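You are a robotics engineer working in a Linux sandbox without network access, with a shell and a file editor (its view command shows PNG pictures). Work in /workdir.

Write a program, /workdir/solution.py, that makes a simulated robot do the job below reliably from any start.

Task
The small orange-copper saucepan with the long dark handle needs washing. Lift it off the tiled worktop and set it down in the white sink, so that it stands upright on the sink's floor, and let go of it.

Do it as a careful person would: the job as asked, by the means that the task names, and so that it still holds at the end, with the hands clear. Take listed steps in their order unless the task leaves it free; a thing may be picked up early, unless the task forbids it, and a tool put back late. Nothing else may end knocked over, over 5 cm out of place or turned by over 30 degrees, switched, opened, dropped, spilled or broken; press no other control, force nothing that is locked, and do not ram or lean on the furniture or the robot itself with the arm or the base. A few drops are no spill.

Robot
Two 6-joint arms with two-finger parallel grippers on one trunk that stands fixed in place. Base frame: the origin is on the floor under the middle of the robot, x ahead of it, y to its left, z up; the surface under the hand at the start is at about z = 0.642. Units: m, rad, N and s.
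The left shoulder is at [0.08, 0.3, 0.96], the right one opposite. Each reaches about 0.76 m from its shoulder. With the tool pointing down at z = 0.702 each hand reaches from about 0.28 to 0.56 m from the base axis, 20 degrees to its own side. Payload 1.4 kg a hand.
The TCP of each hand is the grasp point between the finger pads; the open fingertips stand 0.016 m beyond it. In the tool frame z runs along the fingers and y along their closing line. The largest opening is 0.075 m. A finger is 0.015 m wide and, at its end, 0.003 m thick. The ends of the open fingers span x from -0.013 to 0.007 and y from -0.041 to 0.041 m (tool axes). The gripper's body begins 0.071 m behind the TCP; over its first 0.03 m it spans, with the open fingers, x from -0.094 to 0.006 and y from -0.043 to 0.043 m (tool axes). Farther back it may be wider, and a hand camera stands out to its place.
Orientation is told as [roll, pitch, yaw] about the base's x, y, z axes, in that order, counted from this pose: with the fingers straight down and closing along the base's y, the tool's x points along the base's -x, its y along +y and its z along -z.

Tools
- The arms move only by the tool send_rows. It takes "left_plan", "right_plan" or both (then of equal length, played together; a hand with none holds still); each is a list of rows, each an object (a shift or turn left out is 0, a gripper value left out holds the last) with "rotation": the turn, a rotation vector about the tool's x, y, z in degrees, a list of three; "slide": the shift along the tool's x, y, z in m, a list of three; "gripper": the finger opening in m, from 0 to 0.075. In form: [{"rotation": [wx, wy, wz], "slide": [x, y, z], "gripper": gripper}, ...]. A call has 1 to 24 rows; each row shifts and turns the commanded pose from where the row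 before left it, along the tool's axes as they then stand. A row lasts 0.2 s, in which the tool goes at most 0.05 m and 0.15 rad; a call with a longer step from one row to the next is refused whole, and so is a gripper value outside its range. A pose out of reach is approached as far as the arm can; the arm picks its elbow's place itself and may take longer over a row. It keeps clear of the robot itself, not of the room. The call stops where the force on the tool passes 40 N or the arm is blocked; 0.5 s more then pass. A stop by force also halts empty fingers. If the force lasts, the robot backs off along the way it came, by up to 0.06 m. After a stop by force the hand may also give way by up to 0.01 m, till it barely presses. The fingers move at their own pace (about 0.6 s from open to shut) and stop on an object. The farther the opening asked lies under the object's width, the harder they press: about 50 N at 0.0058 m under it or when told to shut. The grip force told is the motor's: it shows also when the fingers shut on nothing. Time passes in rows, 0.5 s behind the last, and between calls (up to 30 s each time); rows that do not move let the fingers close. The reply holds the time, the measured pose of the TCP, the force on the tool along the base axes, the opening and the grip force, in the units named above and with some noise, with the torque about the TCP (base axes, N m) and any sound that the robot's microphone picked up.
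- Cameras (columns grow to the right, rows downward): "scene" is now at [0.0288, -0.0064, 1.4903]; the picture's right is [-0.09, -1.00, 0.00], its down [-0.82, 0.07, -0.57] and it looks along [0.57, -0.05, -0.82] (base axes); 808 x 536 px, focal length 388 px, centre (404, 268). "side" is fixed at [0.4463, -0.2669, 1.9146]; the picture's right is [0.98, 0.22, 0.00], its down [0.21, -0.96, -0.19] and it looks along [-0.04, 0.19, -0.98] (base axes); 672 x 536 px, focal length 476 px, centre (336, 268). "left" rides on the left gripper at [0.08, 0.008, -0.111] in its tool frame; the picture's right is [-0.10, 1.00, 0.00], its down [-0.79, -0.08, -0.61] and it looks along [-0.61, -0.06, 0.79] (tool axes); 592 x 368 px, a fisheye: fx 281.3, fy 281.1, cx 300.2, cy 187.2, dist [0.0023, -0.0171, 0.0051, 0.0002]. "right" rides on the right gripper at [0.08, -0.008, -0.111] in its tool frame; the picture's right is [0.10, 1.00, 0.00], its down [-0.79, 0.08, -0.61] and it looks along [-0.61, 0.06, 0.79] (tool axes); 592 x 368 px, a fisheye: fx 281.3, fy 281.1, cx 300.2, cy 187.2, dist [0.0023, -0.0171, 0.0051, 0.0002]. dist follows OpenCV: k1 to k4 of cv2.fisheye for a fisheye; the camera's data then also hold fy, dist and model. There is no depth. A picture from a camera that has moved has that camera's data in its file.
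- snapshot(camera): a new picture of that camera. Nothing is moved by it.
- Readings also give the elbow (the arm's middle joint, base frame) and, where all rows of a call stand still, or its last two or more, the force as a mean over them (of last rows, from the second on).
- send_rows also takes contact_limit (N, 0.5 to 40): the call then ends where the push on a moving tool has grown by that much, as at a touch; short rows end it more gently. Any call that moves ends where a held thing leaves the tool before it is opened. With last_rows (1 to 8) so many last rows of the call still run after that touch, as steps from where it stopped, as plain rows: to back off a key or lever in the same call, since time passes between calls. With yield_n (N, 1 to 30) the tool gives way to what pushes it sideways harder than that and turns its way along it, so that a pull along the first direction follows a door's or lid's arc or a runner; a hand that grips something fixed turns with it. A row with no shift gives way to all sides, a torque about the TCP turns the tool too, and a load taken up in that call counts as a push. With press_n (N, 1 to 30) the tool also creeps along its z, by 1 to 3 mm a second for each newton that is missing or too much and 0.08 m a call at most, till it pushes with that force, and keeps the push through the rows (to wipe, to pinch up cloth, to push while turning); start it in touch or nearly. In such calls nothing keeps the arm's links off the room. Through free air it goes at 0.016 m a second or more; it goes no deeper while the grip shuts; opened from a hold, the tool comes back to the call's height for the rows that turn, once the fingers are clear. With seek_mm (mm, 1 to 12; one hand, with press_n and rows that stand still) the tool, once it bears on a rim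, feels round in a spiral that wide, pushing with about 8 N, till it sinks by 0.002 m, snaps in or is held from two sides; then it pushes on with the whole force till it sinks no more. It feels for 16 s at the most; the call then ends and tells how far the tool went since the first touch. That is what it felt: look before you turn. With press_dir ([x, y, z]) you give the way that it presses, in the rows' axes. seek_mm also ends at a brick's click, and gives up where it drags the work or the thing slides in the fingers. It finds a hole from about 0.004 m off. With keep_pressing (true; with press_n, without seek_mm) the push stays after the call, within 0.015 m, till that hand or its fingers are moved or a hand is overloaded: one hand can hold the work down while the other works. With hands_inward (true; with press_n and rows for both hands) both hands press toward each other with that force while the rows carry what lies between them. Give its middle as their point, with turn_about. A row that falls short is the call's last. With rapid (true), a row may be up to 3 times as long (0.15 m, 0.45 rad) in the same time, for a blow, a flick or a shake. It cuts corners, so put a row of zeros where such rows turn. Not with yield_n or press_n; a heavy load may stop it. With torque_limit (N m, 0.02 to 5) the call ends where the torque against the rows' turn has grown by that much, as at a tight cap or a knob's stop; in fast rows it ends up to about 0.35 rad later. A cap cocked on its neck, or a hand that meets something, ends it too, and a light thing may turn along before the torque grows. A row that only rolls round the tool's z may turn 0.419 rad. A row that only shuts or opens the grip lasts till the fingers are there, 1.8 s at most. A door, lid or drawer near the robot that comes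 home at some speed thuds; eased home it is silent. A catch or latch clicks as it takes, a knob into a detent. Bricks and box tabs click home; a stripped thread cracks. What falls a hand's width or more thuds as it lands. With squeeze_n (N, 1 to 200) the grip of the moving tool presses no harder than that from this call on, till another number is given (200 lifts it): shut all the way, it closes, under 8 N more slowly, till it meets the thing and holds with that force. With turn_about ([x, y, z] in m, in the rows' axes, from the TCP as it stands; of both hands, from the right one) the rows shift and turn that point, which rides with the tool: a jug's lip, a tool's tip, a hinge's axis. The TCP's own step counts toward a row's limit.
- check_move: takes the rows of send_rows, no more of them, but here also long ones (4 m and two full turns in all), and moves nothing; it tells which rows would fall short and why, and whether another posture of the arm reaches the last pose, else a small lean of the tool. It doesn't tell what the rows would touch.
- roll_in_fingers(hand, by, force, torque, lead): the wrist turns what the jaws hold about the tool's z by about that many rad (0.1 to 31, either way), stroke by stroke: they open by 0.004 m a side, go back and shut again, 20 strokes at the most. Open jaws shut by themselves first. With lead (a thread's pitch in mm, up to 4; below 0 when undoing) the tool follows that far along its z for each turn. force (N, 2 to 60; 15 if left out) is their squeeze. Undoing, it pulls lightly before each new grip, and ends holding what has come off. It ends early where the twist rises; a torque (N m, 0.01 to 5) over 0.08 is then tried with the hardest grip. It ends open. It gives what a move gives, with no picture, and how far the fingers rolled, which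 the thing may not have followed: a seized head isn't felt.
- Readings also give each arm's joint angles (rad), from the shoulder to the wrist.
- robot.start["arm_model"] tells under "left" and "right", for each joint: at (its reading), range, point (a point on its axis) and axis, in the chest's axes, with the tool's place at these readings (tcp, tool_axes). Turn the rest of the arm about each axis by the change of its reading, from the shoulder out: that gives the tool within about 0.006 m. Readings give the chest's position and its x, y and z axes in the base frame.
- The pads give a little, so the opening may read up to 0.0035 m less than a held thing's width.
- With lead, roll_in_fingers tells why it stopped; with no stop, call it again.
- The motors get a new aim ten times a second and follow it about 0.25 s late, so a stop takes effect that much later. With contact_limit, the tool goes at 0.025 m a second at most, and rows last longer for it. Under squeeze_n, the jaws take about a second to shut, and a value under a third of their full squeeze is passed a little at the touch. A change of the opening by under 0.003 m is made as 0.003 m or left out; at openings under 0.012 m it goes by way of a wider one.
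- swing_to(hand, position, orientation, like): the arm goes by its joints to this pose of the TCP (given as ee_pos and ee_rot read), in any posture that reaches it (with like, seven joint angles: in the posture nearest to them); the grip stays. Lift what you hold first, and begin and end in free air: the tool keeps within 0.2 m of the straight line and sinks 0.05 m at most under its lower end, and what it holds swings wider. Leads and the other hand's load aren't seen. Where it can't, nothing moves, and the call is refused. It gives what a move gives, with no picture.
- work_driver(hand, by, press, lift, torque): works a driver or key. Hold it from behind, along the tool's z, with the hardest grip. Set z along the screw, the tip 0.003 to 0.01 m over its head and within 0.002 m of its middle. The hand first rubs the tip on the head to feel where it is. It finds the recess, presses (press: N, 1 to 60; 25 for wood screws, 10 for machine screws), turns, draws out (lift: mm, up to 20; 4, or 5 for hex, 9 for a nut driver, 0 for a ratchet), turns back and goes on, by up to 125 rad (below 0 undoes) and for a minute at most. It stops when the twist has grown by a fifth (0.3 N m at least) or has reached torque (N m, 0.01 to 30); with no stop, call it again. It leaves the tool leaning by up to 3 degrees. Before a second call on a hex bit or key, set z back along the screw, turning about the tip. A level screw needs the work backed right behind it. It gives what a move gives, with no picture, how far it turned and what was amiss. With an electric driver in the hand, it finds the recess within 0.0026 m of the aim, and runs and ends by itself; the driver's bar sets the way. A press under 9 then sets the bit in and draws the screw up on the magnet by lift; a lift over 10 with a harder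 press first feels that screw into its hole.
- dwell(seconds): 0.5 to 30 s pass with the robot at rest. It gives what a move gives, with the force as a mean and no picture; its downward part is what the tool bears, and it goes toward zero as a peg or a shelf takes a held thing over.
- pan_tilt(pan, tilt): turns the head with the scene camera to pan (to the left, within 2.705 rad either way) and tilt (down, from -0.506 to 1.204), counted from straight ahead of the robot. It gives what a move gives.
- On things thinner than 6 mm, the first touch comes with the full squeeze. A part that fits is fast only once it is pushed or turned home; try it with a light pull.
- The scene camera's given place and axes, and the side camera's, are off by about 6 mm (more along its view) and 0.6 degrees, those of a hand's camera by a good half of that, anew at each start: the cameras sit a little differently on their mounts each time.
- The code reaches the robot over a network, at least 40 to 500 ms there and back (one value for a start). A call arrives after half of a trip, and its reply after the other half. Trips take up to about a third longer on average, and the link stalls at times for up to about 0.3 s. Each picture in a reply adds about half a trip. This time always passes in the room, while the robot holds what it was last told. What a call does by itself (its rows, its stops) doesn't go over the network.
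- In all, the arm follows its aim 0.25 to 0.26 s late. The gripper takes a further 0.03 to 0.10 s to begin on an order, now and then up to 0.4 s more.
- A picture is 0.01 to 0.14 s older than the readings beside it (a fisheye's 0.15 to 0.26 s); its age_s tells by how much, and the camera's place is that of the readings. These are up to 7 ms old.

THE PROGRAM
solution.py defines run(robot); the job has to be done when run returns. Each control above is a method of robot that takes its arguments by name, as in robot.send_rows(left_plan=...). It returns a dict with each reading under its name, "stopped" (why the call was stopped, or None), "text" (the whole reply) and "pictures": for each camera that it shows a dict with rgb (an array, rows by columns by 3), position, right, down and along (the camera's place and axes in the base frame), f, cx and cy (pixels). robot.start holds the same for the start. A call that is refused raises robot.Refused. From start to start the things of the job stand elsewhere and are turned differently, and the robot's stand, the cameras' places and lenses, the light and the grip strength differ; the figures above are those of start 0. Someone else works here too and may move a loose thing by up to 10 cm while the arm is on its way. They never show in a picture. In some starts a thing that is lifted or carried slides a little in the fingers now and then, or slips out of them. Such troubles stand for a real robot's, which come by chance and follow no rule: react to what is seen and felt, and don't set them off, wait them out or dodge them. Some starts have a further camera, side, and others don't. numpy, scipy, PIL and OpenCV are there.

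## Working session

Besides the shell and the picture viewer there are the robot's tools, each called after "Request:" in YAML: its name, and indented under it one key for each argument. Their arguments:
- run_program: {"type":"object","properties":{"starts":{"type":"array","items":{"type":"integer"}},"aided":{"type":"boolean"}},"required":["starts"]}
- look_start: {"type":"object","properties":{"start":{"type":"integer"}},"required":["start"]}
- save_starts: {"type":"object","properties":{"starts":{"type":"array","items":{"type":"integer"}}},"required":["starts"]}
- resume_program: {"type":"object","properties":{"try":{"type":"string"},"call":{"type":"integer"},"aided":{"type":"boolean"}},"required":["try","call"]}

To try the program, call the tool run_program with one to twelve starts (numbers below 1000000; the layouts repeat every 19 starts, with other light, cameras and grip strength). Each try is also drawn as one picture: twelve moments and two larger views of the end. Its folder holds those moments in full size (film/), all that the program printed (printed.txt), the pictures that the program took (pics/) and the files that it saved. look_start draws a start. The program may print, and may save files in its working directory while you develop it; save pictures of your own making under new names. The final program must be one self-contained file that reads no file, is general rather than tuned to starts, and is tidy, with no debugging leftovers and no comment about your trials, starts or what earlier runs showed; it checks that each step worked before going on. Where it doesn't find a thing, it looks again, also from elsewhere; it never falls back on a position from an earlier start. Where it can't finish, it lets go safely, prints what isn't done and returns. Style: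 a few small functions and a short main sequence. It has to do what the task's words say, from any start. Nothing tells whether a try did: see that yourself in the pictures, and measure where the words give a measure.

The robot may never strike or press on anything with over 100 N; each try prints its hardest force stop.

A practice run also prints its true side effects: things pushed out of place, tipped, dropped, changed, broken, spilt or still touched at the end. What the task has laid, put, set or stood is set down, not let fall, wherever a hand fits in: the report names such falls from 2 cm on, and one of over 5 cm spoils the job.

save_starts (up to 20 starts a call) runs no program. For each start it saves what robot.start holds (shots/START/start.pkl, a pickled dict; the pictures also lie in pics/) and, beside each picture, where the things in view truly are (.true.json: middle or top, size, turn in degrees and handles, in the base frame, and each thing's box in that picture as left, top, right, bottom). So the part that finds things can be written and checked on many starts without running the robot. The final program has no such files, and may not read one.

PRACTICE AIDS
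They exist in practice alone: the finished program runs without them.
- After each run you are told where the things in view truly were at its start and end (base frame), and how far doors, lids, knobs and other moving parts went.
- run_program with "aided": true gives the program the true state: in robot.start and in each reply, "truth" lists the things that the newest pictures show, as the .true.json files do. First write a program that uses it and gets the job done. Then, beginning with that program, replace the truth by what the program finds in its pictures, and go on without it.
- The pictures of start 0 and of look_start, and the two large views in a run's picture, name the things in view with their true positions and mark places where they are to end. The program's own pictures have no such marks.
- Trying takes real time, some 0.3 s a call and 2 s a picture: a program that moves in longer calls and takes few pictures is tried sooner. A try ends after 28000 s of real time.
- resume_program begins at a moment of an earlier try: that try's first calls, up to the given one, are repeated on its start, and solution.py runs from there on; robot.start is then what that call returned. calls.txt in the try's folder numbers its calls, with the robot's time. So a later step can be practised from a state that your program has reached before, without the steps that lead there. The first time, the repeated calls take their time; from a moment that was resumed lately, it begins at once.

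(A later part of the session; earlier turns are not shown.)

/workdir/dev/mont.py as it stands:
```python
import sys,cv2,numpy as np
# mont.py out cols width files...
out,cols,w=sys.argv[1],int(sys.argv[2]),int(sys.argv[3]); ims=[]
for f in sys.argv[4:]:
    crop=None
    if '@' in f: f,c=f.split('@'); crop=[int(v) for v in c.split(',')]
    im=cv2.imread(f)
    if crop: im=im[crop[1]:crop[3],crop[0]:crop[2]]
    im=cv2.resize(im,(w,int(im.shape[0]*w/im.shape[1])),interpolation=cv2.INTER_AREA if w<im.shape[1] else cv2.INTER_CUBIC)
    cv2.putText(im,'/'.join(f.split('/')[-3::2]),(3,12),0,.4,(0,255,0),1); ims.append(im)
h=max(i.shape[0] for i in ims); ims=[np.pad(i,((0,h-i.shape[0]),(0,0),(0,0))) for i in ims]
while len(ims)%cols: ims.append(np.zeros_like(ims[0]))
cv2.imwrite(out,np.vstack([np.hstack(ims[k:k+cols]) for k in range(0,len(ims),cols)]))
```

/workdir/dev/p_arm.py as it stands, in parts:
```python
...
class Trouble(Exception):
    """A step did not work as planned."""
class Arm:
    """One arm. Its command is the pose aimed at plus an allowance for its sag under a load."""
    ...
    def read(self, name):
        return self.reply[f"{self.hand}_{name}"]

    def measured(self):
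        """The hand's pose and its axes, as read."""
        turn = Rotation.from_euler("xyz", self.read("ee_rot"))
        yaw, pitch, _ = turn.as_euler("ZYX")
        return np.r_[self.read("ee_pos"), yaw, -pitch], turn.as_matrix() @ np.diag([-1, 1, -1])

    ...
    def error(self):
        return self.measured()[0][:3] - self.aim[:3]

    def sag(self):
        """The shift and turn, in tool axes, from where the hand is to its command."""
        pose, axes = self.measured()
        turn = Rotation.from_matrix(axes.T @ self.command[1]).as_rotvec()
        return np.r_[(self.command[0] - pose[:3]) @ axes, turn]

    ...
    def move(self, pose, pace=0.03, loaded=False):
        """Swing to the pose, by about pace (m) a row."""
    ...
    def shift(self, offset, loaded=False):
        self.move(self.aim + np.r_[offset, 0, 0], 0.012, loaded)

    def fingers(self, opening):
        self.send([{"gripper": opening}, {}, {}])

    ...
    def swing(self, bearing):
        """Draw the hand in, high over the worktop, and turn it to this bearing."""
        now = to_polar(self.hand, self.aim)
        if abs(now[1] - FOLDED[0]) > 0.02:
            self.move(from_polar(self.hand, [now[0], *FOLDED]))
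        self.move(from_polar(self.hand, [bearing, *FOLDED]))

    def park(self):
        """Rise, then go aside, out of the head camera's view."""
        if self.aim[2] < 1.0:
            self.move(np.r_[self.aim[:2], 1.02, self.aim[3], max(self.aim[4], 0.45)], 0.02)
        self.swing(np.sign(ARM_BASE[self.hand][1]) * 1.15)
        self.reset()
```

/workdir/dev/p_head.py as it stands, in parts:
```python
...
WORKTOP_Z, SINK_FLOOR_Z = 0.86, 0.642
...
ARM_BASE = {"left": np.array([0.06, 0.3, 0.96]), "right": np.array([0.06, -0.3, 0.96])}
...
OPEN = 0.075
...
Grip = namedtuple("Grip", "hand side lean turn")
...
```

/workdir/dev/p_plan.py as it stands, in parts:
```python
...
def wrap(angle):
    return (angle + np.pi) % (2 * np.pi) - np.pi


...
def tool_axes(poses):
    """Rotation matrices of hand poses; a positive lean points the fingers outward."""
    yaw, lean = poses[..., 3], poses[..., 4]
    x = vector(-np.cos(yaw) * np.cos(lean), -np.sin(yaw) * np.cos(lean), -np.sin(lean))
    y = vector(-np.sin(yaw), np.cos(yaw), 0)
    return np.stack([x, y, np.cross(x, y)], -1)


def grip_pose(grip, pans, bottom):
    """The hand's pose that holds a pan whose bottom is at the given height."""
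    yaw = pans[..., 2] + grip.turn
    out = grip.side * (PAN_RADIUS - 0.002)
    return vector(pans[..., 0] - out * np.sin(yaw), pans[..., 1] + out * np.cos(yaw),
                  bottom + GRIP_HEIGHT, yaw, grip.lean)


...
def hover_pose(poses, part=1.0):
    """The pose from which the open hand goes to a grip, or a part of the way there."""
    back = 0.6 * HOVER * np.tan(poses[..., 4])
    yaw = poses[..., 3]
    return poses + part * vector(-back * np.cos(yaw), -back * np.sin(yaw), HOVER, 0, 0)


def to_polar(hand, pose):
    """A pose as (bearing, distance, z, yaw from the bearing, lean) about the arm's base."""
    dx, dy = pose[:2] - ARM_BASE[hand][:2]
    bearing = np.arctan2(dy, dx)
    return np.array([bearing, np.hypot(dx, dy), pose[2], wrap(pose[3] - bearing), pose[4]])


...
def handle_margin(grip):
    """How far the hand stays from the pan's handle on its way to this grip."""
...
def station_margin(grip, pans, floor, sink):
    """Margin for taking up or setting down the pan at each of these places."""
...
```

Request:
run_program:
  starts: [2,3,8]
  aided: true

```text
start 2: the program ran to its end; ended at 119 s after 77 calls; force stops 0; side effects: none; picture: runs/005_start2/film.png
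truly, at the start (base frame, m): small copper saucepan middle [0.591, 0.215, 0.915], turned -120.0 degrees; kitchen sink inside top [0.568, -0.25, 0.642], turned -90.0 degrees; toaster browning dial middle [0.592, 0.47, 0.898], turned to 100.0 degrees (shut 0.0, open 250.0); odds and ends drawer middle [0.523, 0.439, 0.68], slid to 0.0 (shut 0.0, open 0.328); toaster cancel button middle [0.595, 0.53, 0.898], slid to -0.0 (shut 0.0, open 0.002); toaster lever middle [0.701, 0.5, 0.986], slid to -0.0 (shut 0.0, open 0.076); toaster middle [0.732, 0.5, 0.955], turned -90.0 degrees
truly, at the end (base frame, m): small copper saucepan middle [0.603, -0.341, 0.697], turned 74.0 degrees; kitchen sink inside top [0.568, -0.25, 0.642], turned -90.0 degrees
truly, parts that move: toaster browning dial turns from 0 (shut) to 250 (open) degrees: 100 at the start, 100 to 100 on the way, 100 at the end; odds and ends drawer slides from 0 (shut) to 328 (open) mm: 0 at the start, 0 to 0 on the way, 0 at the end; toaster cancel button slides from 0 (shut) to 2 (open) mm: -0 at the start, -0 to -0 on the way, -0 at the end; toaster lever slides from 0 (shut) to 76 (open) mm: -0 at the start, -0 to -0 on the way, -0 at the end; second tap spout turns from 0 (shut) to 60 (open) degrees: 0 at the start, 0 to 0 on the way, 0 at the end; kettle switch turns from 0 (shut) to 14 (open) degrees: 0 at the start, 0 to 0 on the way, 0 at the end; second hot tap turns from 0 (shut) to 85 (open) degrees: 0 at the start, 0 to 0 on the way, 0 at the end; second cold tap turns from 0 (shut) to 85 (open) degrees: 0 at the start, 0 to 0 on the way, 0 at the end
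7]]
  t89.1 r aim [ 0.522 -0.019  0.957  0.275  0.785] err [-7  7 -8] [-1  1 -3] sag [15  5 45] [-1 -8  3] Fz -3.5 gap 0.0034 57.2  
  t91.8 r aim [ 0.554 -0.155  0.957 -0.305  0.785] err [ -6 -17 -10] [ 4  0 -3] sag [20 10 55] [-4 -8  7] Fz -8.1 gap 0.0034 57.5  
  t94.4 r aim [ 0.549 -0.287  0.957 -0.886  0.785] err [-5 -7 10] [ 1 -2 -1] sag [23  1 46] [-5 -6  8] Fz -8.8 gap 0.0034 57.2  
  t97.0 r aim [ 0.51  -0.407  0.957 -1.466  0.785] err [-1 -6 12] [ 0 -2  1] sag [20 -8 34] [-5 -4  7] Fz -10.3 gap 0.0034 57.5  
   PAN right [ 0.576 -0.414] 84.0 tilt 14 [0.585, -0.329, 0.929] [[0.595, -0.228, 0.941]]
   PAN scene [ 0.576 -0.414] 84.0 tilt 14 [0.585, -0.329, 0.929] [[0.595, -0.228, 0.941]]
  t99.5 r aim [ 0.51  -0.407  0.829 -1.466  0.785] err [-6 -4  6] [ 0 -1  1] sag [27 -5 27] [-5 -3  7] Fz -6.1 gap 0.0034 57.5  
  t101.4 r aim [ 0.51  -0.407  0.74  -1.466  0.785] err [-4  0  0] [0 0 0] sag [32 -5 26] [-5 -3  6] Fz -3.7 gap 0.0034 56.8  
  t103.0 r aim [ 0.51  -0.407  0.708 -1.466  0.785] err [ 8 -1 15] [-1  0  2] sag [24 -4 11] [-3 -3  5] Fz 1.2 gap 0.0032 57.1  
   PAN right [ 0.584 -0.408] 83.0 tilt 13 [0.594, -0.323, 0.692] [[0.604, -0.223, 0.707]]
  t104.8 r aim [ 0.51  -0.407  0.7   -1.466  0.785] err [ 7 -1 21] [0 0 1] sag [ -7   1 -21] [ 0  0 -1] Fz 8.8 gap 0.0032 56.9  
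   PAN right [ 0.584 -0.408] 83.0 tilt 12 [0.594, -0.323, 0.692] [[0.604, -0.224, 0.707]]
   PAN right [ 0.584 -0.408] 83.0 tilt 12 [0.594, -0.323, 0.692] [[0.604, -0.224, 0.707]]
  t107.4 r aim [ 0.51  -0.407  0.7   -1.466  0.785] err [ 7 -2 23] [0 0 1] sag [ -7   2 -23] [ 0  0 -1] Fz 0.3 gap 0.0746 0.1  
   PAN right [ 0.579 -0.423] 74.0 tilt 0 [0.603, -0.341, 0.697] [[0.628, -0.25, 0.734]]
  t109.8 r aim [ 0.504 -0.35   0.795 -1.466  0.785] err [-4 -1 -9] [ 1  1 -1] sag [4 1 9] [-1 -1  1] Fz -2.5 gap 0.0746 0.1  
   PAN right [ 0.579 -0.423] 74.0 tilt 0 [0.603, -0.341, 0.697] [[0.628, -0.25, 0.734]]
  t112.1 r aim [ 0.51  -0.407  0.977 -1.466  0.785] err [-1  0 -7] [1 0 0] sag [1 0 7] [-1  0  0] Fz -2.3 gap 0.0746 0.0  
  t113.4 r aim [ 0.51  -0.407  1.02  -1.466  0.785] err [3 0 1] [-1  0  2] sag [-3  0 -1] [ 1  0 -2] Fz -5.1 gap 0.0746 0.1  
  t116.6 r aim [ 0.323 -0.362  1.06  -0.233  0.5  ] err [3 2 0] [0 0 1] sag [-3 -2  0] [ 0  0 -1] Fz 4.7 gap 0.0746 0.1  
  t119.2 r aim [ 0.17  -0.546  1.06  -1.15   0.5  ] err [ 1  3 -1] [0 0 0] sag [-1 -3  1] [0 0 0] Fz -2.4 gap 0.0746 0.1  
   PAN scene [ 0.579 -0.423] 74.0 tilt 0 [0.603, -0.341, 0.697] [[0.628, -0.25, 0.734]]

start 3: the program ran to its end; ended at 157 s after 75 calls; force stops 0; side effects: none; picture: runs/005_start3/film.png
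truly, at the start (base frame, m): small copper saucepan middle [0.338, 0.217, 0.915], turned -92.0 degrees; kitchen sink inside top [0.518, -0.3, 0.642], turned -90.0 degrees; toaster browning dial middle [0.542, 0.42, 0.898], turned to 100.0 degrees (shut 0.0, open 250.0); toaster cancel button middle [0.545, 0.48, 0.898], slid to -0.0 (shut 0.0, open 0.002); odds and ends drawer middle [0.473, 0.389, 0.68], slid to 0.0 (shut 0.0, open 0.328); toaster lever middle [0.651, 0.45, 0.986], slid to -0.0 (shut 0.0, open 0.076); toaster middle [0.682, 0.45, 0.955], turned -90.0 degrees; toaster cord middle [0.866, 0.326, 0.879]; second tap spout middle [0.717, -0.3, 1.142], turned to 0.0 degrees (shut 0.0, open 60.0); second hot tap middle [0.795, -0.21, 0.976], turned to 0.0 degrees (shut 0.0, open 85.0); second cold tap middle [0.795, -0.39, 0.976], turned to 0.0 degrees (shut 0.0, open 85.0)
truly, at the end (base frame, m): small copper saucepan middle [0.229, 0.304, 0.055], turned 94.0 degrees; kitchen sink inside top [0.518, -0.3, 0.642], turned -90.0 degrees; toaster cancel button middle [0.545, 0.48, 0.898], slid to -0.0 (shut 0.0, open 0.002); toaster browning dial middle [0.542, 0.42, 0.898], turned to 100.0 degrees (shut 0.0, open 250.0)
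truly, parts that move: toaster browning dial turns from 0 (shut) to 250 (open) degrees: 100 at the start, 100 to 100 on the way, 100 at the end; toaster cancel button slides from 0 (shut) to 2 (open) mm: -0 at the start, -0 to -0 on the way, -0 at the end; odds and ends drawer slides from 0 (shut) to 328 (open) mm: 0 at the start, 0 to 0 on the way, 0 at the end; toaster lever slides from 0 (shut) to 76 (open) mm: -0 at the start, -0 to -0 on the way, -0 at the end; second tap spout turns from 0 (shut) to 60 (open) degrees: 0 at the start, 0 to 0 on the way, 0 at the end; second hot tap turns from 0 (shut) to 85 (open) degrees: 0 at the start, 0 to 0 on the way, 0 at the end; second cold tap turns from 0 (shut) to 85 (open) degrees: 0 at the start, 0 to 0 on the way, 0 at the end; sink cupboard left door turns from 0 (shut) to 100 (open) degrees: 0 at the start, 0 to 0 on the way, 0 at the end
   PAN right [0.227 0.201] -106.0 tilt 39 [0.203, 0.119, 0.857] [[0.155, 0.03, 0.867]]
  t122.5 r aim [0.273 0.17  0.957 1.126 0.611] err [-3 -2  1] [0 0 1] sag [-4 -1  2] [-1  0 -1] Fz 1.8 gap 0.0 40.5  
  t125.1 r aim [0.373 0.098 0.957 1.169 0.611] err [ 0 -2  0] [0 0 0] sag [-4  0  3] [-1  0 -1] Fz -2.1 gap 0.0 40.6  
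  t127.5 r aim [0.451 0.006 0.957 1.213 0.611] err [-2 -2  7] [ 0 -1  0] sag [-3  2 -5] [-1  0 -1] Fz -1.6 gap 0.0 40.7  
  t130.0 r aim [ 0.503 -0.099  0.957  1.257  0.611] err [-2  0  1] [0 0 0] sag [-1  1 -6] [-1  0 -1] Fz -0.9 gap 0.0 41.3  
   PAN right [0.227 0.201] -106.0 tilt 39 [0.203, 0.119, 0.857] [[0.155, 0.03, 0.867]]
   PAN scene [0.227 0.201] -106.0 tilt 39 [0.203, 0.119, 0.857] [[0.155, 0.03, 0.867]]
  t133.7 r aim [ 0.503 -0.099  0.823  1.257  0.611] err [5 2 3] [0 0 0] sag [-6 -1 -9] [-1  0  0] Fz 0.8 gap 0.0 40.9  
  t135.9 r aim [ 0.503 -0.099  0.729  1.257  0.611] err [1 0 0] [0 0 0] sag [-6 -1 -9] [-1  0  0] Fz 2.7 gap 0.0 40.5  
  t137.8 r aim [ 0.503 -0.099  0.697  1.257  0.611] err [ 0 -1 -1] [0 0 0] sag [-6  0 -8] [-1  0  0] Fz 1.6 gap 0.0 40.9  
   PAN right [0.227 0.201] -106.0 tilt 39 [0.203, 0.119, 0.857] [[0.155, 0.03, 0.867]]
  t139.5 r aim [ 0.503 -0.099  0.689  1.257  0.611] err [3 0 6] [0 0 0] sag [-3  0 -6] [0 0 0] Fz 3.0 gap 0.0 40.8  
   PAN right [0.227 0.201] -106.0 tilt 39 [0.203, 0.119, 0.857] [[0.155, 0.03, 0.867]]
   PAN right [0.227 0.201] -106.0 tilt 39 [0.203, 0.119, 0.857] [[0.155, 0.03, 0.867]]
  t142.4 r aim [ 0.503 -0.099  0.689  1.257  0.611] err [5 1 7] [ 1 -1  0] sag [-5 -1 -7] [-1  1  0] Fz 1.7 gap 0.075 0.0  
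   PAN right [0.227 0.201] -106.0 tilt 39 [0.203, 0.119, 0.857] [[0.155, 0.03, 0.867]]
  t145.4 r aim [ 0.491 -0.137  0.784  1.257  0.611] err [ 3  0 -3] [1 0 1] sag [-3  0  3] [-1  0 -1] Fz -2.2 gap 0.075 0.1  
   PAN right [0.225 0.202] -105.0 tilt 41 [0.203, 0.119, 0.857] [[0.155, 0.03, 0.867]]
  t148.3 r aim [ 0.503 -0.099  0.977  1.257  0.611] err [ 1 -1  7] [ 1 -1  0] sag [-1  1 -7] [-1  1  0] Fz -2.4 gap 0.075 0.1  ['heard: thud']
  t150.0 r aim [ 0.503 -0.099  1.02   1.257  0.611] err [ 1 -1  6] [ 1 -1  0] sag [-1  1 -6] [-1  1  0] Fz -4.4 gap 0.075 0.0  
  t152.6 r aim [ 0.306 -0.189  1.06   0.426  0.5  ] err [4 0 2] [0 0 0] sag [-4  0 -2] [0 0 0] Fz 3.4 gap 0.075 0.0  
  t156.7 r aim [ 0.17  -0.546  1.06  -1.15   0.5  ] err [-1 -1  0] [0 0 0] sag [1 1 0] [0 0 0] Fz 2.1 gap 0.075 0.1  
   PAN scene [0.235 0.219] 94.0 tilt 0 [0.229, 0.304, 0.055] [[0.222, 0.398, 0.092]]

start 8: the program ran to its end; ended at 101 s after 68 calls; force stops 0; side effects: none; picture: runs/005_start8/film.png
truly, at the start (base frame, m): small copper saucepan middle [0.447, 0.36, 0.915], turned 157.0 degrees; kitchen sink inside top [0.568, -0.2, 0.642], turned -90.0 degrees; toaster browning dial middle [0.592, 0.52, 0.898], turned to 100.0 degrees (shut 0.0, open 250.0); odds and ends drawer middle [0.523, 0.489, 0.68], slid to 0.0 (shut 0.0, open 0.328); toaster lever middle [0.701, 0.55, 0.986], slid to -0.0 (shut 0.0, open 0.076); kettle switch middle [0.623, 0.863, 0.898], turned to 0.0 degrees (shut 0.0, open 14.0)
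truly, at the end (base frame, m): small copper saucepan middle [0.597, -0.31, 0.697], turned 73.0 degrees; kitchen sink inside top [0.568, -0.2, 0.642], turned -90.0 degrees; toaster browning dial middle [0.592, 0.52, 0.898], turned to 100.0 degrees (shut 0.0, open 250.0); toaster cancel button middle [0.595, 0.58, 0.898], slid to -0.0 (shut 0.0, open 0.002)
truly, parts that move: toaster browning dial turns from 0 (shut) to 250 (open) degrees: 100 at the start, 100 to 100 on the way, 100 at the end; odds and ends drawer slides from 0 (shut) to 328 (open) mm: 0 at the start, 0 to 0 on the way, 0 at the end; toaster lever slides from 0 (shut) to 76 (open) mm: -0 at the start, -0 to -0 on the way, -0 at the end; kettle switch turns from 0 (shut) to 14 (open) degrees: 0 at the start, 0 to 0 on the way, 0 at the end; second tap spout turns from 0 (shut) to 60 (open) degrees: 0 at the start, 0 to 0 on the way, 0 at the end; toaster cancel button slides from 0 (shut) to 2 (open) mm: -0 at the start, -0 to -0 on the way, -0 at the end; second hot tap turns from 0 (shut) to 85 (open) degrees: 0 at the start, 0 to 0 on the way, 0 at the end; second cold tap turns from 0 (shut) to 85 (open) degrees: 0 at the start, 0 to 0 on the way, 0 at the end
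7] [[0.192, 0.227, 0.922]]
  t70.4 r aim [ 0.492  0.02   0.957 -0.196  0.908] err [-11  -8 -13] [ 1  2 -5] sag [18 14 56] [-4 -7  9] Fz -8.5 gap 0.0066 56.2  
  t73.2 r aim [ 0.538 -0.119  0.957 -0.62   0.908] err [-4 -5  0] [ 1 -1 -2] sag [22  7 58] [-5 -6 11] Fz -10.4 gap 0.0066 55.8  
  t75.8 r aim [ 0.543 -0.259  0.957 -1.043  0.908] err [-1 -2 11] [ 0 -1  1] sag [22 -2 47] [-4 -5 10] Fz -10.8 gap 0.0066 55.7  
  t78.4 r aim [ 0.51  -0.387  0.957 -1.466  0.908] err [ 1 -2 13] [ 0 -1  1] sag [ 20 -10  34] [-4 -4  9] Fz -4.7 gap 0.0066 56.2  
   PAN right [ 0.574 -0.379] 70.0 tilt 16 [0.603, -0.299, 0.949] [[0.635, -0.203, 0.96]]
   PAN scene [ 0.574 -0.379] 70.0 tilt 16 [0.603, -0.299, 0.949] [[0.635, -0.203, 0.96]]
  t80.9 r aim [ 0.51  -0.387  0.828 -1.466  0.908] err [-6 -1  6] [ 0 -1  1] sag [26 -9 27] [-4 -3  8] Fz -6.3 gap 0.0066 55.9  
  t82.9 r aim [ 0.51  -0.387  0.739 -1.466  0.908] err [-9 -2 -3] [ 1  0 -1] sag [36 -8 30] [-5 -3  9] Fz -5.3 gap 0.0066 55.9  
  t84.3 r aim [ 0.51  -0.387  0.707 -1.466  0.908] err [0 0 4] [0 0 0] sag [35 -8 26] [-4 -3  8] Fz -3.6 gap 0.0066 56.0  
   PAN right [ 0.573 -0.376] 70.0 tilt 15 [0.602, -0.296, 0.691] [[0.633, -0.2, 0.702]]
  t86.5 r aim [ 0.51  -0.387  0.699 -1.466  0.908] err [-1  2  9] [0 0 0] sag [ 1 -2 -9] [0 0 0] Fz 6.4 gap 0.0066 55.8  
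   PAN right [ 0.573 -0.376] 70.0 tilt 15 [0.602, -0.296, 0.691] [[0.635, -0.201, 0.704]]
   PAN right [ 0.573 -0.376] 70.0 tilt 15 [0.602, -0.296, 0.691] [[0.635, -0.201, 0.704]]
  t88.3 r aim [ 0.51  -0.387  0.699 -1.466  0.908] err [-1  2  4] [0 0 0] sag [ 1 -2 -4] [0 0 0] Fz 1.7 gap 0.0746 0.1  
   PAN right [ 0.572 -0.392] 73.0 tilt 0 [0.597, -0.31, 0.697] [[0.624, -0.219, 0.734]]
  t91.2 r aim [ 0.503 -0.315  0.794 -1.466  0.908] err [-4  0 -7] [ 1  0 -1] sag [4 0 7] [-1  0  1] Fz -2.1 gap 0.0746 0.0  
   PAN right [ 0.572 -0.392] 73.0 tilt 0 [0.597, -0.31, 0.697] [[0.624, -0.219, 0.734]]
  t93.5 r aim [ 0.51  -0.387  0.977 -1.466  0.908] err [-2  2 -8] [ 1  0 -1] sag [ 2 -2  8] [-1  0  1] Fz -2.2 gap 0.0746 0.0  
  t94.9 r aim [ 0.51  -0.387  1.02  -1.466  0.908] err [-2  2  3] [0 0 0] sag [ 2 -2 -3] [0 0 0] Fz -4.7 gap 0.0746 0.1  
  t98.3 r aim [ 0.325 -0.351  1.06  -0.191  0.5  ] err [ 2  2 -1] [0 0 0] sag [-2 -2  1] [0 0 0] Fz 1.0 gap 0.0746 0.0  
  t100.9 r aim [ 0.17  -0.546  1.06  -1.15   0.5  ] err [0 0 1] [0 0 0] sag [ 0  0 -1] [0 0 0] Fz 0.1 gap 0.0746 0.1  
   PAN scene [ 0.572 -0.392] 73.0 tilt 0 [0.597, -0.31, 0.697] [[0.624, -0.219, 0.734]]
```

```bash
cd /workdir; for s in 3; do echo == $s; sed -n '7,52p' runs/005_start$s/printed.txt | grep -v '1.06 ' | cut -c1-230; done; for s in 2 8; do echo == $s; grep -E "PAN|PLAN|TROUB" runs/005_start$s/printed.txt | head -19| cut -c1-50; done
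```

```text
== 3
   PAN scene [0.341 0.302] -92.0 tilt 0 [0.338, 0.217, 0.915] [[0.335, 0.123, 0.952]]
PLAN 0.033 right 1 [ 52. 168.] [ 0.568 -0.12  -1.676] 0.642
  t37.8 r aim [0.257 0.248 1.007 1.326 0.908] err [ 5 -1  8] [1 0 0] sag [-5  1 -8] [-1  0  0] Fz 1.1 gap 0.075 0.1  
   PAN right [0.341 0.302] -92.0 tilt 0 [0.338, 0.217, 0.915] [[0.335, 0.123, 0.952]]
  t41.0 r aim [0.275 0.319 0.912 1.326 0.908] err [6 2 9] [ 0 -1  0] sag [-6 -2 -9] [0 1 0] Fz -2.3 gap 0.075 0.0  
  t42.2 r aim [0.269 0.317 0.903 1.326 0.908] err [11  6 17] [ 1 -2  0] sag [-11  -6 -17] [-1  2  0] Fz 3.8 gap 0.075 0.0  
   PAN right [0.341 0.302] -92.0 tilt 0 [0.338, 0.217, 0.915] [[0.335, 0.123, 0.952]]
  t44.6 r aim [0.269 0.317 0.903 1.326 0.908] err [ 9  9 21] [ 1 -3  0] sag [ -9  -9 -21] [-1  3  0] Fz 4.0 gap 0.0099 52.9  
  t46.4 r aim [0.271 0.302 0.935 1.326 0.908] err [ -1   4 -11] [-1  0  0] sag [ 1 -4 11] [1 0 0] Fz -1.6 gap 0.0086 53.0  
  t48.3 r aim [0.267 0.285 0.957 1.326 0.908] err [ -4  -9 -33] [-1  5  1] sag [ 5  5 44] [ 2 -6 -1] Fz -4.9 gap 0.0078 52.1  
  t50.5 r aim [0.267 0.285 0.957 1.326 0.908] err [ 5  1 42] [ 2 -5 -1] sag [-2  0  2] [ 0 -1 -1] Fz 0.5 gap 0.0 31.2 stopped in row 4 (right hand): the held thing left the tool; the commanded pose is now the measured one 
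TROUBLE the right arm stopped: stopped in row 4 (right hand): the held thing left the tool; the commanded pose is now the measured one
   PAN scene [0.331 0.237] -109.0 tilt 0 [0.303, 0.156, 0.915] [[0.273, 0.066, 0.952]]
   PAN right [0.331 0.237] -109.0 tilt 0 [0.303, 0.156, 0.915] [[0.273, 0.066, 0.952]]
  t53.4 r aim [0.272 0.286 0.999 1.347 0.988] err [0 0 0] [3 0 0] sag [0 0 0] [0 0 0] Fz -1.1 gap 0.0747 0.0  
  t54.9 r aim [0.272 0.286 1.02  1.347 0.988] err [-3  0  3] [ 0 -1  0] sag [ 3  0 -3] [0 1 0] Fz -2.8 gap 0.0747 0.0  
   PAN scene [0.331 0.237] -109.0 tilt 0 [0.303, 0.156, 0.915] [[0.273, 0.066, 0.952]]
PLAN 0.039 right 1 [ 45. 168.] [ 0.548 -0.12  -1.676] 0.642
  t73.2 r aim [0.243 0.223 1.007 1.03  0.785] err [ 3 -1  7] [0 0 0] sag [-3  1 -7] [0 0 0] Fz -4.3 gap 0.0747 0.1  
   PAN right [0.331 0.237] -109.0 tilt 0 [0.303, 0.156, 0.915] [[0.273, 0.066, 0.952]]
  t76.3 r aim [0.273 0.272 0.912 1.03  0.785] err [0 1 8] [0 0 1] sag [ 0 -1 -8] [ 0  0 -1] Fz -1.4 gap 0.0747 0.1  
  t77.6 r aim [0.273 0.271 0.904 1.03  0.785] err [ 1  4 13] [ 0 -1  1] sag [ -1  -4 -13] [ 0  1 -1] Fz 0.8 gap 0.0747 0.1  
   PAN right [0.331 0.237] -109.0 tilt 0 [0.303, 0.156, 0.915] [[0.273, 0.066, 0.952]]
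  t80.0 r aim [0.273 0.271 0.904 1.03  0.785] err [ 0  8 15] [-1 -2  0] sag [  0  -8 -15] [1 2 0] Fz 2.4 gap 0.0067 53.4  
  t81.6 r aim [0.266 0.26  0.935 1.03  0.785] err [  0   9 -16] [-1  0  1] sag [ 0 -9 16] [ 1  0 -1] Fz -3.6 gap 0.0067 53.5  
  t83.8 r aim [0.259 0.249 0.957 1.03  0.785] err [-1 -5 13] [0 0 0] sag [ 1 -4  2] [ 0  0 -1] Fz -1.4 gap 0.0 40.7 stopped in row 5 (right hand): the held thing left the tool; the commanded pose is now the measured one 
TROUBLE the right arm stopped: stopped in row 5 (right hand): the held thing left the tool; the commanded pose is now the measured one
   PAN scene [0.227 0.201] -106.0 tilt 38 [0.203, 0.119, 0.857] [[0.155, 0.03, 0.867]]
   PAN right [0.227 0.201] -106.0 tilt 38 [0.203, 0.119, 0.857] [[0.155, 0.03, 0.867]]
  t86.8 r aim [0.257 0.244 0.97  1.031 0.785] err [0 0 0] [0 0 0] sag [0 0 0] [0 0 0] Fz -0.5 gap 0.075 0.1  
  t88.6 r aim [0.257 0.244 1.02  1.031 0.785] err [0 0 3] [0 0 0] sag [ 0  0 -3] [0 0 0] Fz -4.9 gap 0.075 0.2  
   PAN scene [0.227 0.201] -106.0 tilt 39 [0.203, 0.119, 0.857] [[0.155, 0.03, 0.867]]
PLAN 0.045 right 1 [ 35. 168.] [ 0.568 -0.12  -1.676] 0.642
  t107.8 r aim [0.148 0.198 1.007 1.082 0.611] err [7 1 5] [0 0 0] sag [-7 -1 -5] [0 0 0] Fz -5.3 gap 0.075 0.0  
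   PAN right [0.227 0.201] -106.0 tilt 39 [0.203, 0.119, 0.857] [[0.155, 0.03, 0.867]]
  t110.8 r aim [0.167 0.233 0.912 1.082 0.611] err [ 5  2 10] [ 0 -1  1] sag [ -5  -2 -10] [ 0  1 -1] Fz 1.0 gap 0.075 0.0  
  t112.1 r aim [0.162 0.231 0.902 1.082 0.611] err [7 1 6] [1 0 1] sag [-7 -1 -6] [-1  0 -1] Fz 2.5 gap 0.075 0.0  
   PAN right [0.227 0.201] -106.0 tilt 39 [0.203, 0.119, 0.857] [[0.155, 0.03, 0.867]]
== 2
   PAN scene [0.634 0.289] -120.0 tilt 0 [0.591, 0
PLAN 0.039 left 1 [ 45. 168.] [ 0.428  0.165 -2.09
   PAN left [0.679 0.329] -120.0 tilt 0 [0.636, 0.
TROUBLE moved
   PAN scene [0.679 0.329] -120.0 tilt 0 [0.636, 0
   PAN left [0.679 0.329] -120.0 tilt 0 [0.636, 0.
   PAN scene [0.679 0.329] -120.0 tilt 0 [0.636, 0
PLAN 0.024 left 1 [  52. -180.] [ 0.428  0.165 -2.
   PAN left [0.679 0.329] -120.0 tilt 0 [0.636, 0.
   PAN left [0.679 0.329] -120.0 tilt 0 [0.636, 0.
   PAN left [0.648 0.295] -122.0 tilt 6 [0.603, 0.
   PAN left [0.395 0.149] -144.0 tilt 8 [0.326, 0.
   PAN scene [0.395 0.149] -144.0 tilt 8 [0.326, 0
   PAN left [0.416 0.167] -144.0 tilt 7 [0.347, 0.
   PAN left [0.414 0.168] -144.0 tilt 7 [0.345, 0.
   PAN left [0.414 0.168] -144.0 tilt 7 [0.345, 0.
   PAN left [0.418 0.173] -143.0 tilt 0 [0.35, 0.1
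   PAN left [0.418 0.173] -143.0 tilt 0 [0.35, 0.1
   PAN scene [0.418 0.173] -143.0 tilt 0 [0.35, 0.
== 8
   PAN scene [0.526 0.327] 157.0 tilt 0 [0.447, 0.
PLAN 0.039 left -1 [  25. -180.] [0.428 0.215 2.93
   PAN left [0.526 0.327] 157.0 tilt 0 [0.447, 0.3
   PAN left [0.526 0.327] 157.0 tilt 0 [0.447, 0.3
   PAN left [0.513 0.327] 157.0 tilt 1 [0.434, 0.3
   PAN left [0.419 0.223] 167.0 tilt 4 [0.336, 0.2
   PAN scene [0.419 0.223] 167.0 tilt 4 [0.336, 0.
   PAN left [0.427 0.22 ] 168.0 tilt 3 [0.343, 0.2
   PAN left [0.424 0.22 ] 169.0 tilt 1 [0.34, 0.23
   PAN left [0.424 0.22 ] 169.0 tilt 1 [0.34, 0.23
   PAN left [0.423 0.221] 169.0 tilt 0 [0.339, 0.2
   PAN left [0.423 0.221] 169.0 tilt 0 [0.339, 0.2
   PAN scene [0.423 0.221] 169.0 tilt 0 [0.339, 0.
PLAN 0.039 right -1 [  52. -156.] [ 0.578 -0.38   
   PAN right [0.423 0.221] 169.0 tilt 0 [0.339, 0.
   PAN right [0.423 0.221] 169.0 tilt 0 [0.339, 0.
   PAN right [0.375 0.195] 171.0 tilt 13 [0.291, 0
   PAN right [ 0.574 -0.379] 70.0 tilt 16 [0.603, 
   PAN scene [ 0.574 -0.379] 70.0 tilt 16 [0.603, 
```

```bash
cd /workdir; P=runs/005_start3/pics; ls $P/*.png | xargs -n1 basename | tr '\n' ' '; R=$(ls $P/*right.png | sed -n '3p;4p;6p;7p'); S=$(ls $P/*scene.png | sed -n '2p;3p;4p;5p' | sed 's/$/@100,120,460,400/'); python3 dev/mont.py pics/z.png 4 400 $R $S
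```

```text
000_left.png 000_right.png 000_scene.png 000_side.png 010_scene.png 014_right.png 018_right.png 024_scene.png 025_right.png 032_scene.png 036_right.png 040_right.png 045_scene.png 046_right.png 053_scene.png 058_right.png 062_right.png 068_right.png 074_right.png 075_scene.png 080_right.png 082_right.png 083_right.png 085_right.png 088_right.png 094_scene.png 
```

View /workdir/pics/z.png

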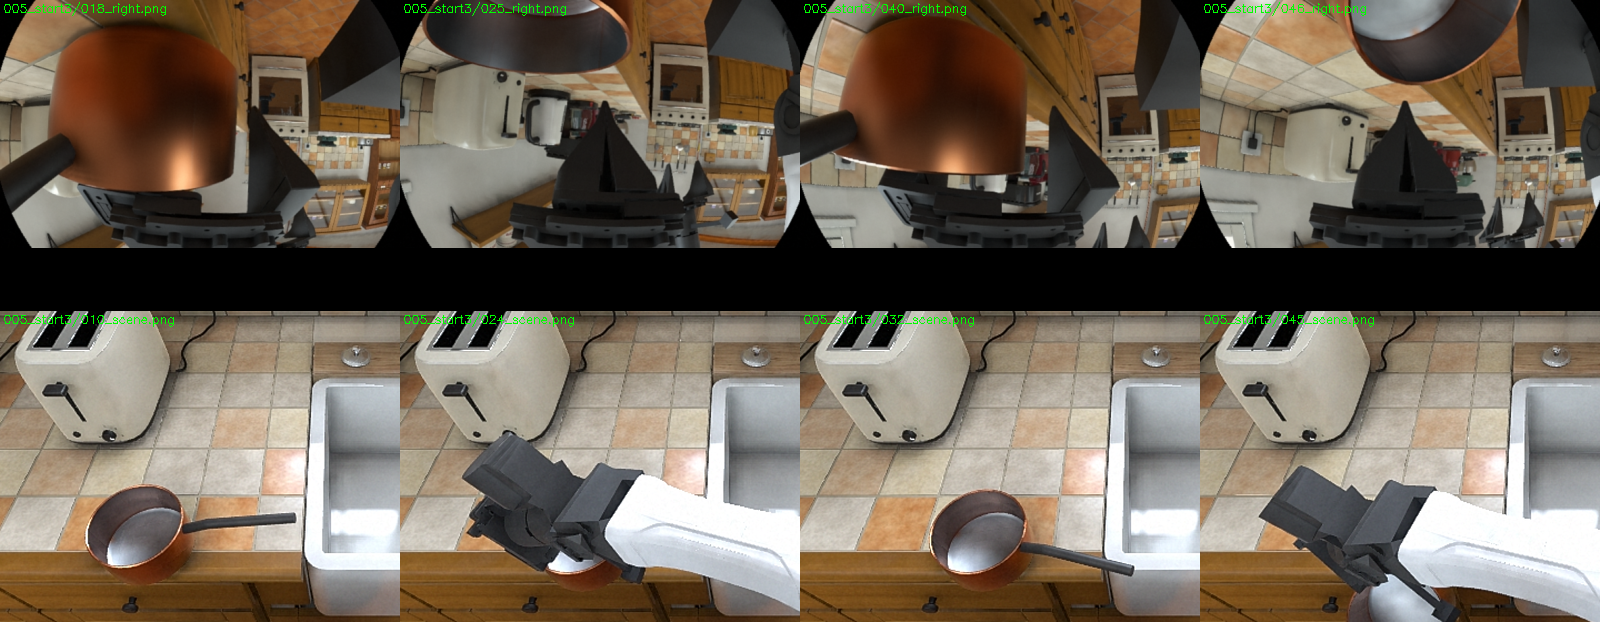

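```bash
cd /workdir/dev; cat > p_dbg.py <<'E'

LOG=open('log.txt','w')
def say(*a): print(*a,file=LOG,flush=True)
def log(arm):
    r=arm.reply; m,ax=arm.measured(); s=arm.sag()
    say('  t%.1f %s aim'%(r['time_s'],arm.hand[0]),arm.aim.round(3),'err',(arm.error()*1000).round(0).astype(int),np.degrees(Rotation.from_matrix(tool_axes(arm.aim).T@ax).as_rotvec()).round(0).astype(int),'sag',((ax@s[:3])*1000).round().astype(int),np.degrees(s[3:]).round().astype(int),'Fz',arm.read('contact_force')[2],'gap',arm.read('finger_gap'),arm.read('gripper_force'),r['stopped'] or '',[l for l in r['text'].split('\n') if 'reach' in l or 'sound' in l or 'heard' in l] or '')
def things(r): 
    t=r['truth']; t=t['things'] if isinstance(t,dict) else t
    return {x['name']:x for x in t}
def true_pan(robot,cam='scene',full=False):
    p=things(robot.snapshot(camera=cam)).get('small copper saucepan')
    if p is None: say('   pan not seen'); return None
    a=np.radians(p['yaw']); b=np.array(p['centre'][:2])-.0855*np.array([np.cos(a),np.sin(a)])
    say('   PAN',cam,b.round(3),p['yaw'],'tilt',p['tilt'],p['centre'],p['handles']); return p if full else np.r_[b,a]
E
cat > p_exp.py <<'E'
def run(robot):
    global GRIP_HEIGHT
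    arms={h:Arm(robot,h) for h in ARM_BASE}
    sink=np.r_[things(robot.start)['kitchen sink inside']['top'][:2],0]
    arm=arms['left']; arm.park(); robot.pan_tilt(pan=0.2,tilt=0.95)
    home=np.array([sink[0]-.07,sink[1]+.5])
    for lean,height in [(25,.052),(25,.04),(45,.052),(45,.04),(35,.045),(10,.04),(52,.045),(25,.03)]:
        GRIP_HEIGHT=height; pan=true_pan(robot,'scene' if arm.aim[2]>1.05 else 'left')
        cands=[Grip('left',s,np.radians(lean),wrap(np.radians(y)-pan[2])) for s in (1,-1) for y in range(-60,41,10)]
        cands=[g for g in cands if grip_pose(g,pan,0)[0]>pan[0]-.015] 
        g=max(cands,key=lambda g:min(handle_margin(g),station_margin(g,pan,WORKTOP_Z,sink),.03)-.001*abs(wrap(g.turn+pan[2])+.2))
        try:
            low=grip_pose(g,pan,WORKTOP_Z); hov=hover_pose(low)
            if arm.aim[2]>1.05: arm.swing(to_polar(arm.hand,hov)[0])
            arm.move(hov)
            now=true_pan(robot,arm.hand)
            if np.hypot(*(now-pan)[:2])>.015: raise Trouble('moved')
            arm.move(low,.015); 
            if np.linalg.norm(arm.error())>.005: arm.shift(-arm.error())
            z1=arm.measured()[0][2]; arm.fingers(0.0); z0=arm.measured()[0][2]; g0=arm.read('finger_gap')
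            up=low+[0,0,.04,0,0]
            arm.move((low+up)/2,.012); arm.move(up,.012,True); arm.move(up,.012,True); p1=true_pan(robot,arm.hand,True); g1=arm.read('finger_gap'); s=arm.sag()
            goal=np.r_[home,pan[2]]; over=grip_pose(g,goal,WORKTOP_Z+.04)
            arm.move(over+[0,-.04,0,0,0],.018,True); arm.move(over,.018,True); p2=true_pan(robot,arm.hand,True)
            say('RES lean',lean,'h',height,'side',g.side,'turn',round(np.degrees(g.turn)),'z',z1,z0,'gap',g0,g1,arm.read('finger_gap'),arm.read('gripper_force'),'tilt',p1['tilt'],p2['tilt'],'dz handle',round(p2['handles'][0][2]-p2['centre'][2]-.037,3),'sag',np.degrees(s[3:]).round())
            end=over.copy(); end[2]=z0
            arm.move(end+[0,0,.008,0,0],.01,True); arm.move(end,.01)
            arm.fingers(OPEN); arm.move(hover_pose(end),.015)
        except Trouble as e:
            say('RES TROUBLE',lean,height,e); true_pan(robot,arm.hand); arm.fingers(OPEN); arm.park()
E
cat p_head.py p_plan.py p_arm.py p_dbg.py p_exp.py > ../solution.py
```

```text
(no output)
```

Request:
run_program:
  starts: [3,6]
  aided: true

```text
start 3: the program ran to its end; ended at 226 s after 138 calls; force stops 0; side effects: none; picture: runs/006_start3/film.png
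truly, at the start (base frame, m): small copper saucepan middle [0.338, 0.217, 0.915], turned -92.0 degrees; kitchen sink inside top [0.518, -0.3, 0.642], turned -90.0 degrees; toaster browning dial middle [0.542, 0.42, 0.898], turned to 100.0 degrees (shut 0.0, open 250.0); toaster cancel button middle [0.545, 0.48, 0.898], slid to -0.0 (shut 0.0, open 0.002); odds and ends drawer middle [0.473, 0.389, 0.68], slid to 0.0 (shut 0.0, open 0.328); toaster lever middle [0.651, 0.45, 0.986], slid to -0.0 (shut 0.0, open 0.076); toaster middle [0.682, 0.45, 0.955], turned -90.0 degrees; toaster cord middle [0.866, 0.326, 0.879]; second tap spout middle [0.717, -0.3, 1.142], turned to 0.0 degrees (shut 0.0, open 60.0); second hot tap middle [0.795, -0.21, 0.976], turned to 0.0 degrees (shut 0.0, open 85.0); second cold tap middle [0.795, -0.39, 0.976], turned to 0.0 degrees (shut 0.0, open 85.0)
truly, at the end (base frame, m): small copper saucepan middle [0.504, 0.17, 0.915], turned -26.0 degrees; kitchen sink inside top [0.518, -0.3, 0.642], turned -90.0 degrees; toaster browning dial middle [0.542, 0.42, 0.898], turned to 100.0 degrees (shut 0.0, open 250.0); toaster cancel button middle [0.545, 0.48, 0.898], slid to -0.0 (shut 0.0, open 0.002); toaster lever middle [0.651, 0.45, 0.986], slid to -0.0 (shut 0.0, open 0.076); toaster middle [0.682, 0.45, 0.955], turned -90.0 degrees; odds and ends drawer middle [0.473, 0.389, 0.68], slid to 0.0 (shut 0.0, open 0.328); second tap spout middle [0.717, -0.3, 1.142], turned to 0.0 degrees (shut 0.0, open 60.0); second hot tap middle [0.795, -0.21, 0.976], turned to 0.0 degrees (shut 0.0, open 85.0); second cold tap middle [0.795, -0.39, 0.976], turned to 0.0 degrees (shut 0.0, open 85.0); toaster cord middle [0.866, 0.326, 0.879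]
truly, parts that move: toaster browning dial turns from 0 (shut) to 250 (open) degrees: 100 at the start, 100 to 100 on the way, 100 at the end; toaster cancel button slides from 0 (shut) to 2 (open) mm: -0 at the start, -0 to -0 on the way, -0 at the end; odds and ends drawer slides from 0 (shut) to 328 (open) mm: 0 at the start, 0 to 0 on the way, 0 at the end; toaster lever slides from 0 (shut) to 76 (open) mm: -0 at the start, -0 to -0 on the way, -0 at the end; second tap spout turns from 0 (shut) to 60 (open) degrees: 0 at the start, 0 to 0 on the way, 0 at the end; second hot tap turns from 0 (shut) to 85 (open) degrees: 0 at the start, 0 to 0 on the way, 0 at the end; second cold tap turns from 0 (shut) to 85 (open) degrees: 0 at the start, 0 to 0 on the way, 0 at the end; kettle switch turns from 0 (shut) to 14 (open) degrees: 0 at the start, 0 to 0 on the way, 0 at the end

start 6: the program ran to its end; ended at 189 s after 136 calls; force stops 0; side effects: none; picture: runs/006_start6/film.png
truly, at the start (base frame, m): small copper saucepan middle [0.378, 0.168, 0.915], turned -113.0 degrees; kitchen sink inside top [0.518, -0.3, 0.642], turned -90.0 degrees; toaster browning dial middle [0.542, 0.42, 0.898], turned to 100.0 degrees (shut 0.0, open 250.0); toaster cancel button middle [0.545, 0.48, 0.898], slid to -0.0 (shut 0.0, open 0.002); odds and ends drawer middle [0.473, 0.389, 0.68], slid to 0.0 (shut 0.0, open 0.328); toaster lever middle [0.651, 0.45, 0.986], slid to -0.0 (shut 0.0, open 0.076); toaster middle [0.682, 0.45, 0.955], turned -90.0 degrees; toaster cord middle [0.866, 0.326, 0.879]; second tap spout middle [0.717, -0.3, 1.142], turned to 0.0 degrees (shut 0.0, open 60.0); second hot tap middle [0.795, -0.21,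 0.976], turned to 0.0 degrees (shut 0.0, open 85.0); second cold tap middle [0.795, -0.39, 0.976], turned to 0.0 degrees (shut 0.0, open 85.0); plug middle [0.792, -0.139, 0.885], turned -90.0 degrees; toaster plug middle [0.946, 0.3, 0.985], turned -90.0 degrees
truly, at the end (base frame, m): small copper saucepan middle [0.389, 0.138, 0.915], turned -128.0 degrees; kitchen sink inside top [0.518, -0.3, 0.642], turned -90.0 degrees; toaster browning dial middle [0.542, 0.42, 0.898], turned to 100.0 degrees (shut 0.0, open 250.0); toaster cancel button middle [0.545, 0.48, 0.898], slid to -0.0 (shut 0.0, open 0.002); toaster lever middle [0.651, 0.45, 0.986], slid to -0.0 (shut 0.0, open 0.076); toaster middle [0.682, 0.45, 0.955], turned -90.0 degrees; odds and ends drawer middle [0.473, 0.389, 0.68], slid to 0.0 (shut 0.0, open 0.328); second tap spout middle [0.717, -0.3, 1.142], turned to 0.0 degrees (shut 0.0, open 60.0); second hot tap middle [0.795, -0.21, 0.976], turned to 0.0 degrees (shut 0.0, open 85.0); second cold tap middle [0.795, -0.39, 0.976], turned to 0.0 degrees (shut 0.0, open 85.0); plug middle [0.792, -0.139, 0.885], turned -90.0 degrees; toaster cord middle [0.866, 0.326, 0.879]
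truly, parts that move: toaster browning dial turns from 0 (shut) to 250 (open) degrees: 100 at the start, 100 to 100 on the way, 100 at the end; toaster cancel button slides from 0 (shut) to 2 (open) mm: -0 at the start, -0 to -0 on the way, -0 at the end; odds and ends drawer slides from 0 (shut) to 328 (open) mm: 0 at the start, 0 to 0 on the way, 0 at the end; toaster lever slides from 0 (shut) to 76 (open) mm: -0 at the start, -0 to -0 on the way, -0 at the end; second tap spout turns from 0 (shut) to 60 (open) degrees: 0 at the start, 0 to 0 on the way, 0 at the end; second hot tap turns from 0 (shut) to 85 (open) degrees: 0 at the start, 0 to 0 on the way, 0 at the end; second cold tap turns from 0 (shut) to 85 (open) degrees: 0 at the start, 0 to 0 on the way, 0 at the end
```

```bash
cd /workdir; for d in runs/006*; do echo $d; grep RES $d/log.txt | cut -c1-200; done
```

```text
runs/006_start3
RES TROUBLE 25 0.052 the left arm stopped: stopped in row 5 (left hand): the held thing left the tool; the commanded pose is now the measured one
RES TROUBLE 25 0.04 the left arm stopped: stopped in row 10 (left hand): the held thing left the tool; the commanded pose is now the measured one
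RES lean 45 h 0.052 side 1 turn -26 z 0.911 0.912 gap 0.0068 0.0063 0.0063 52.9 tilt 2 2 dz handle 0.0 sag [  2. -11.  -1.]
RES lean 45 h 0.04 side 1 turn -19 z 0.8995 0.8998 gap 0.0072 0.0027 0.0027 53.2 tilt 4 4 dz handle -0.007 sag [ 0. -6. -0.]
RES lean 35 h 0.045 side 1 turn -9 z 0.9044 0.905 gap 0.0063 0.0025 0.0025 53.6 tilt 8 7 dz handle -0.011 sag [-1. -4. -0.]
RES lean 10 h 0.04 side 1 turn -9 z 0.8986 0.8987 gap 0.0034 0.0034 0.0034 53.0 tilt 8 7 dz handle -0.008 sag [ 3. -6. -1.]
RES TROUBLE 52 0.045 the left arm stopped: stopped in row 5 (left hand): the held thing left the tool; the commanded pose is now the measured one
RES lean 25 h 0.03 side 1 turn -4 z 0.889 0.8888 gap 0.0063 0.0065 0.0027 53.3 tilt 7 25 dz handle -0.043 sag [ 3. -8. -1.]
runs/006_start6
RES lean 25 h 0.052 side 1 turn 103 z 0.9163 0.9145 gap 0.0038 0.0038 0.0031 56.8 tilt 1 2 dz handle 0.0 sag [ 3. -6. -1.]
RES lean 25 h 0.04 side 1 turn 106 z 0.8989 0.8987 gap 0.0034 0.0034 0.0034 56.8 tilt 3 3 dz handle 0.003 sag [ 4. -6. -1.]
RES lean 45 h 0.052 side 1 turn 106 z 0.9152 0.9156 gap 0.005 0.0046 0.0046 56.7 tilt 3 5 dz handle -0.004 sag [  3. -10.  -2.]
RES lean 45 h 0.04 side 1 turn 109 z 0.9042 0.9016 gap 0.0078 0.0078 0.0078 56.9 tilt 1 2 dz handle 0.001 sag [ 2. -9. -2.]
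RES lean 35 h 0.045 side 1 turn 120 z 0.9093 0.9073 gap 0.0066 0.0049 0.005 56.5 tilt 1 5 dz handle -0.007 sag [ 1. -7. -1.]
RES lean 10 h 0.04 side 1 turn 116 z 0.9006 0.8985 gap 0.0038 0.0038 0.0038 57.2 tilt 5 3 dz handle 0.005 sag [ 4. -4. -1.]
RES lean 52 h 0.045 side 1 turn 108 z 0.9051 0.9095 gap 0.008 0.0074 0.0074 56.7 tilt 5 6 dz handle -0.008 sag [  3. -10.  -1.]
RES lean 25 h 0.03 side 1 turn 115 z 0.8894 0.8879 gap 0.0058 0.0058 0.0058 57.1 tilt 3 3 dz handle 0.003 sag [ 3. -6. -1.]
```

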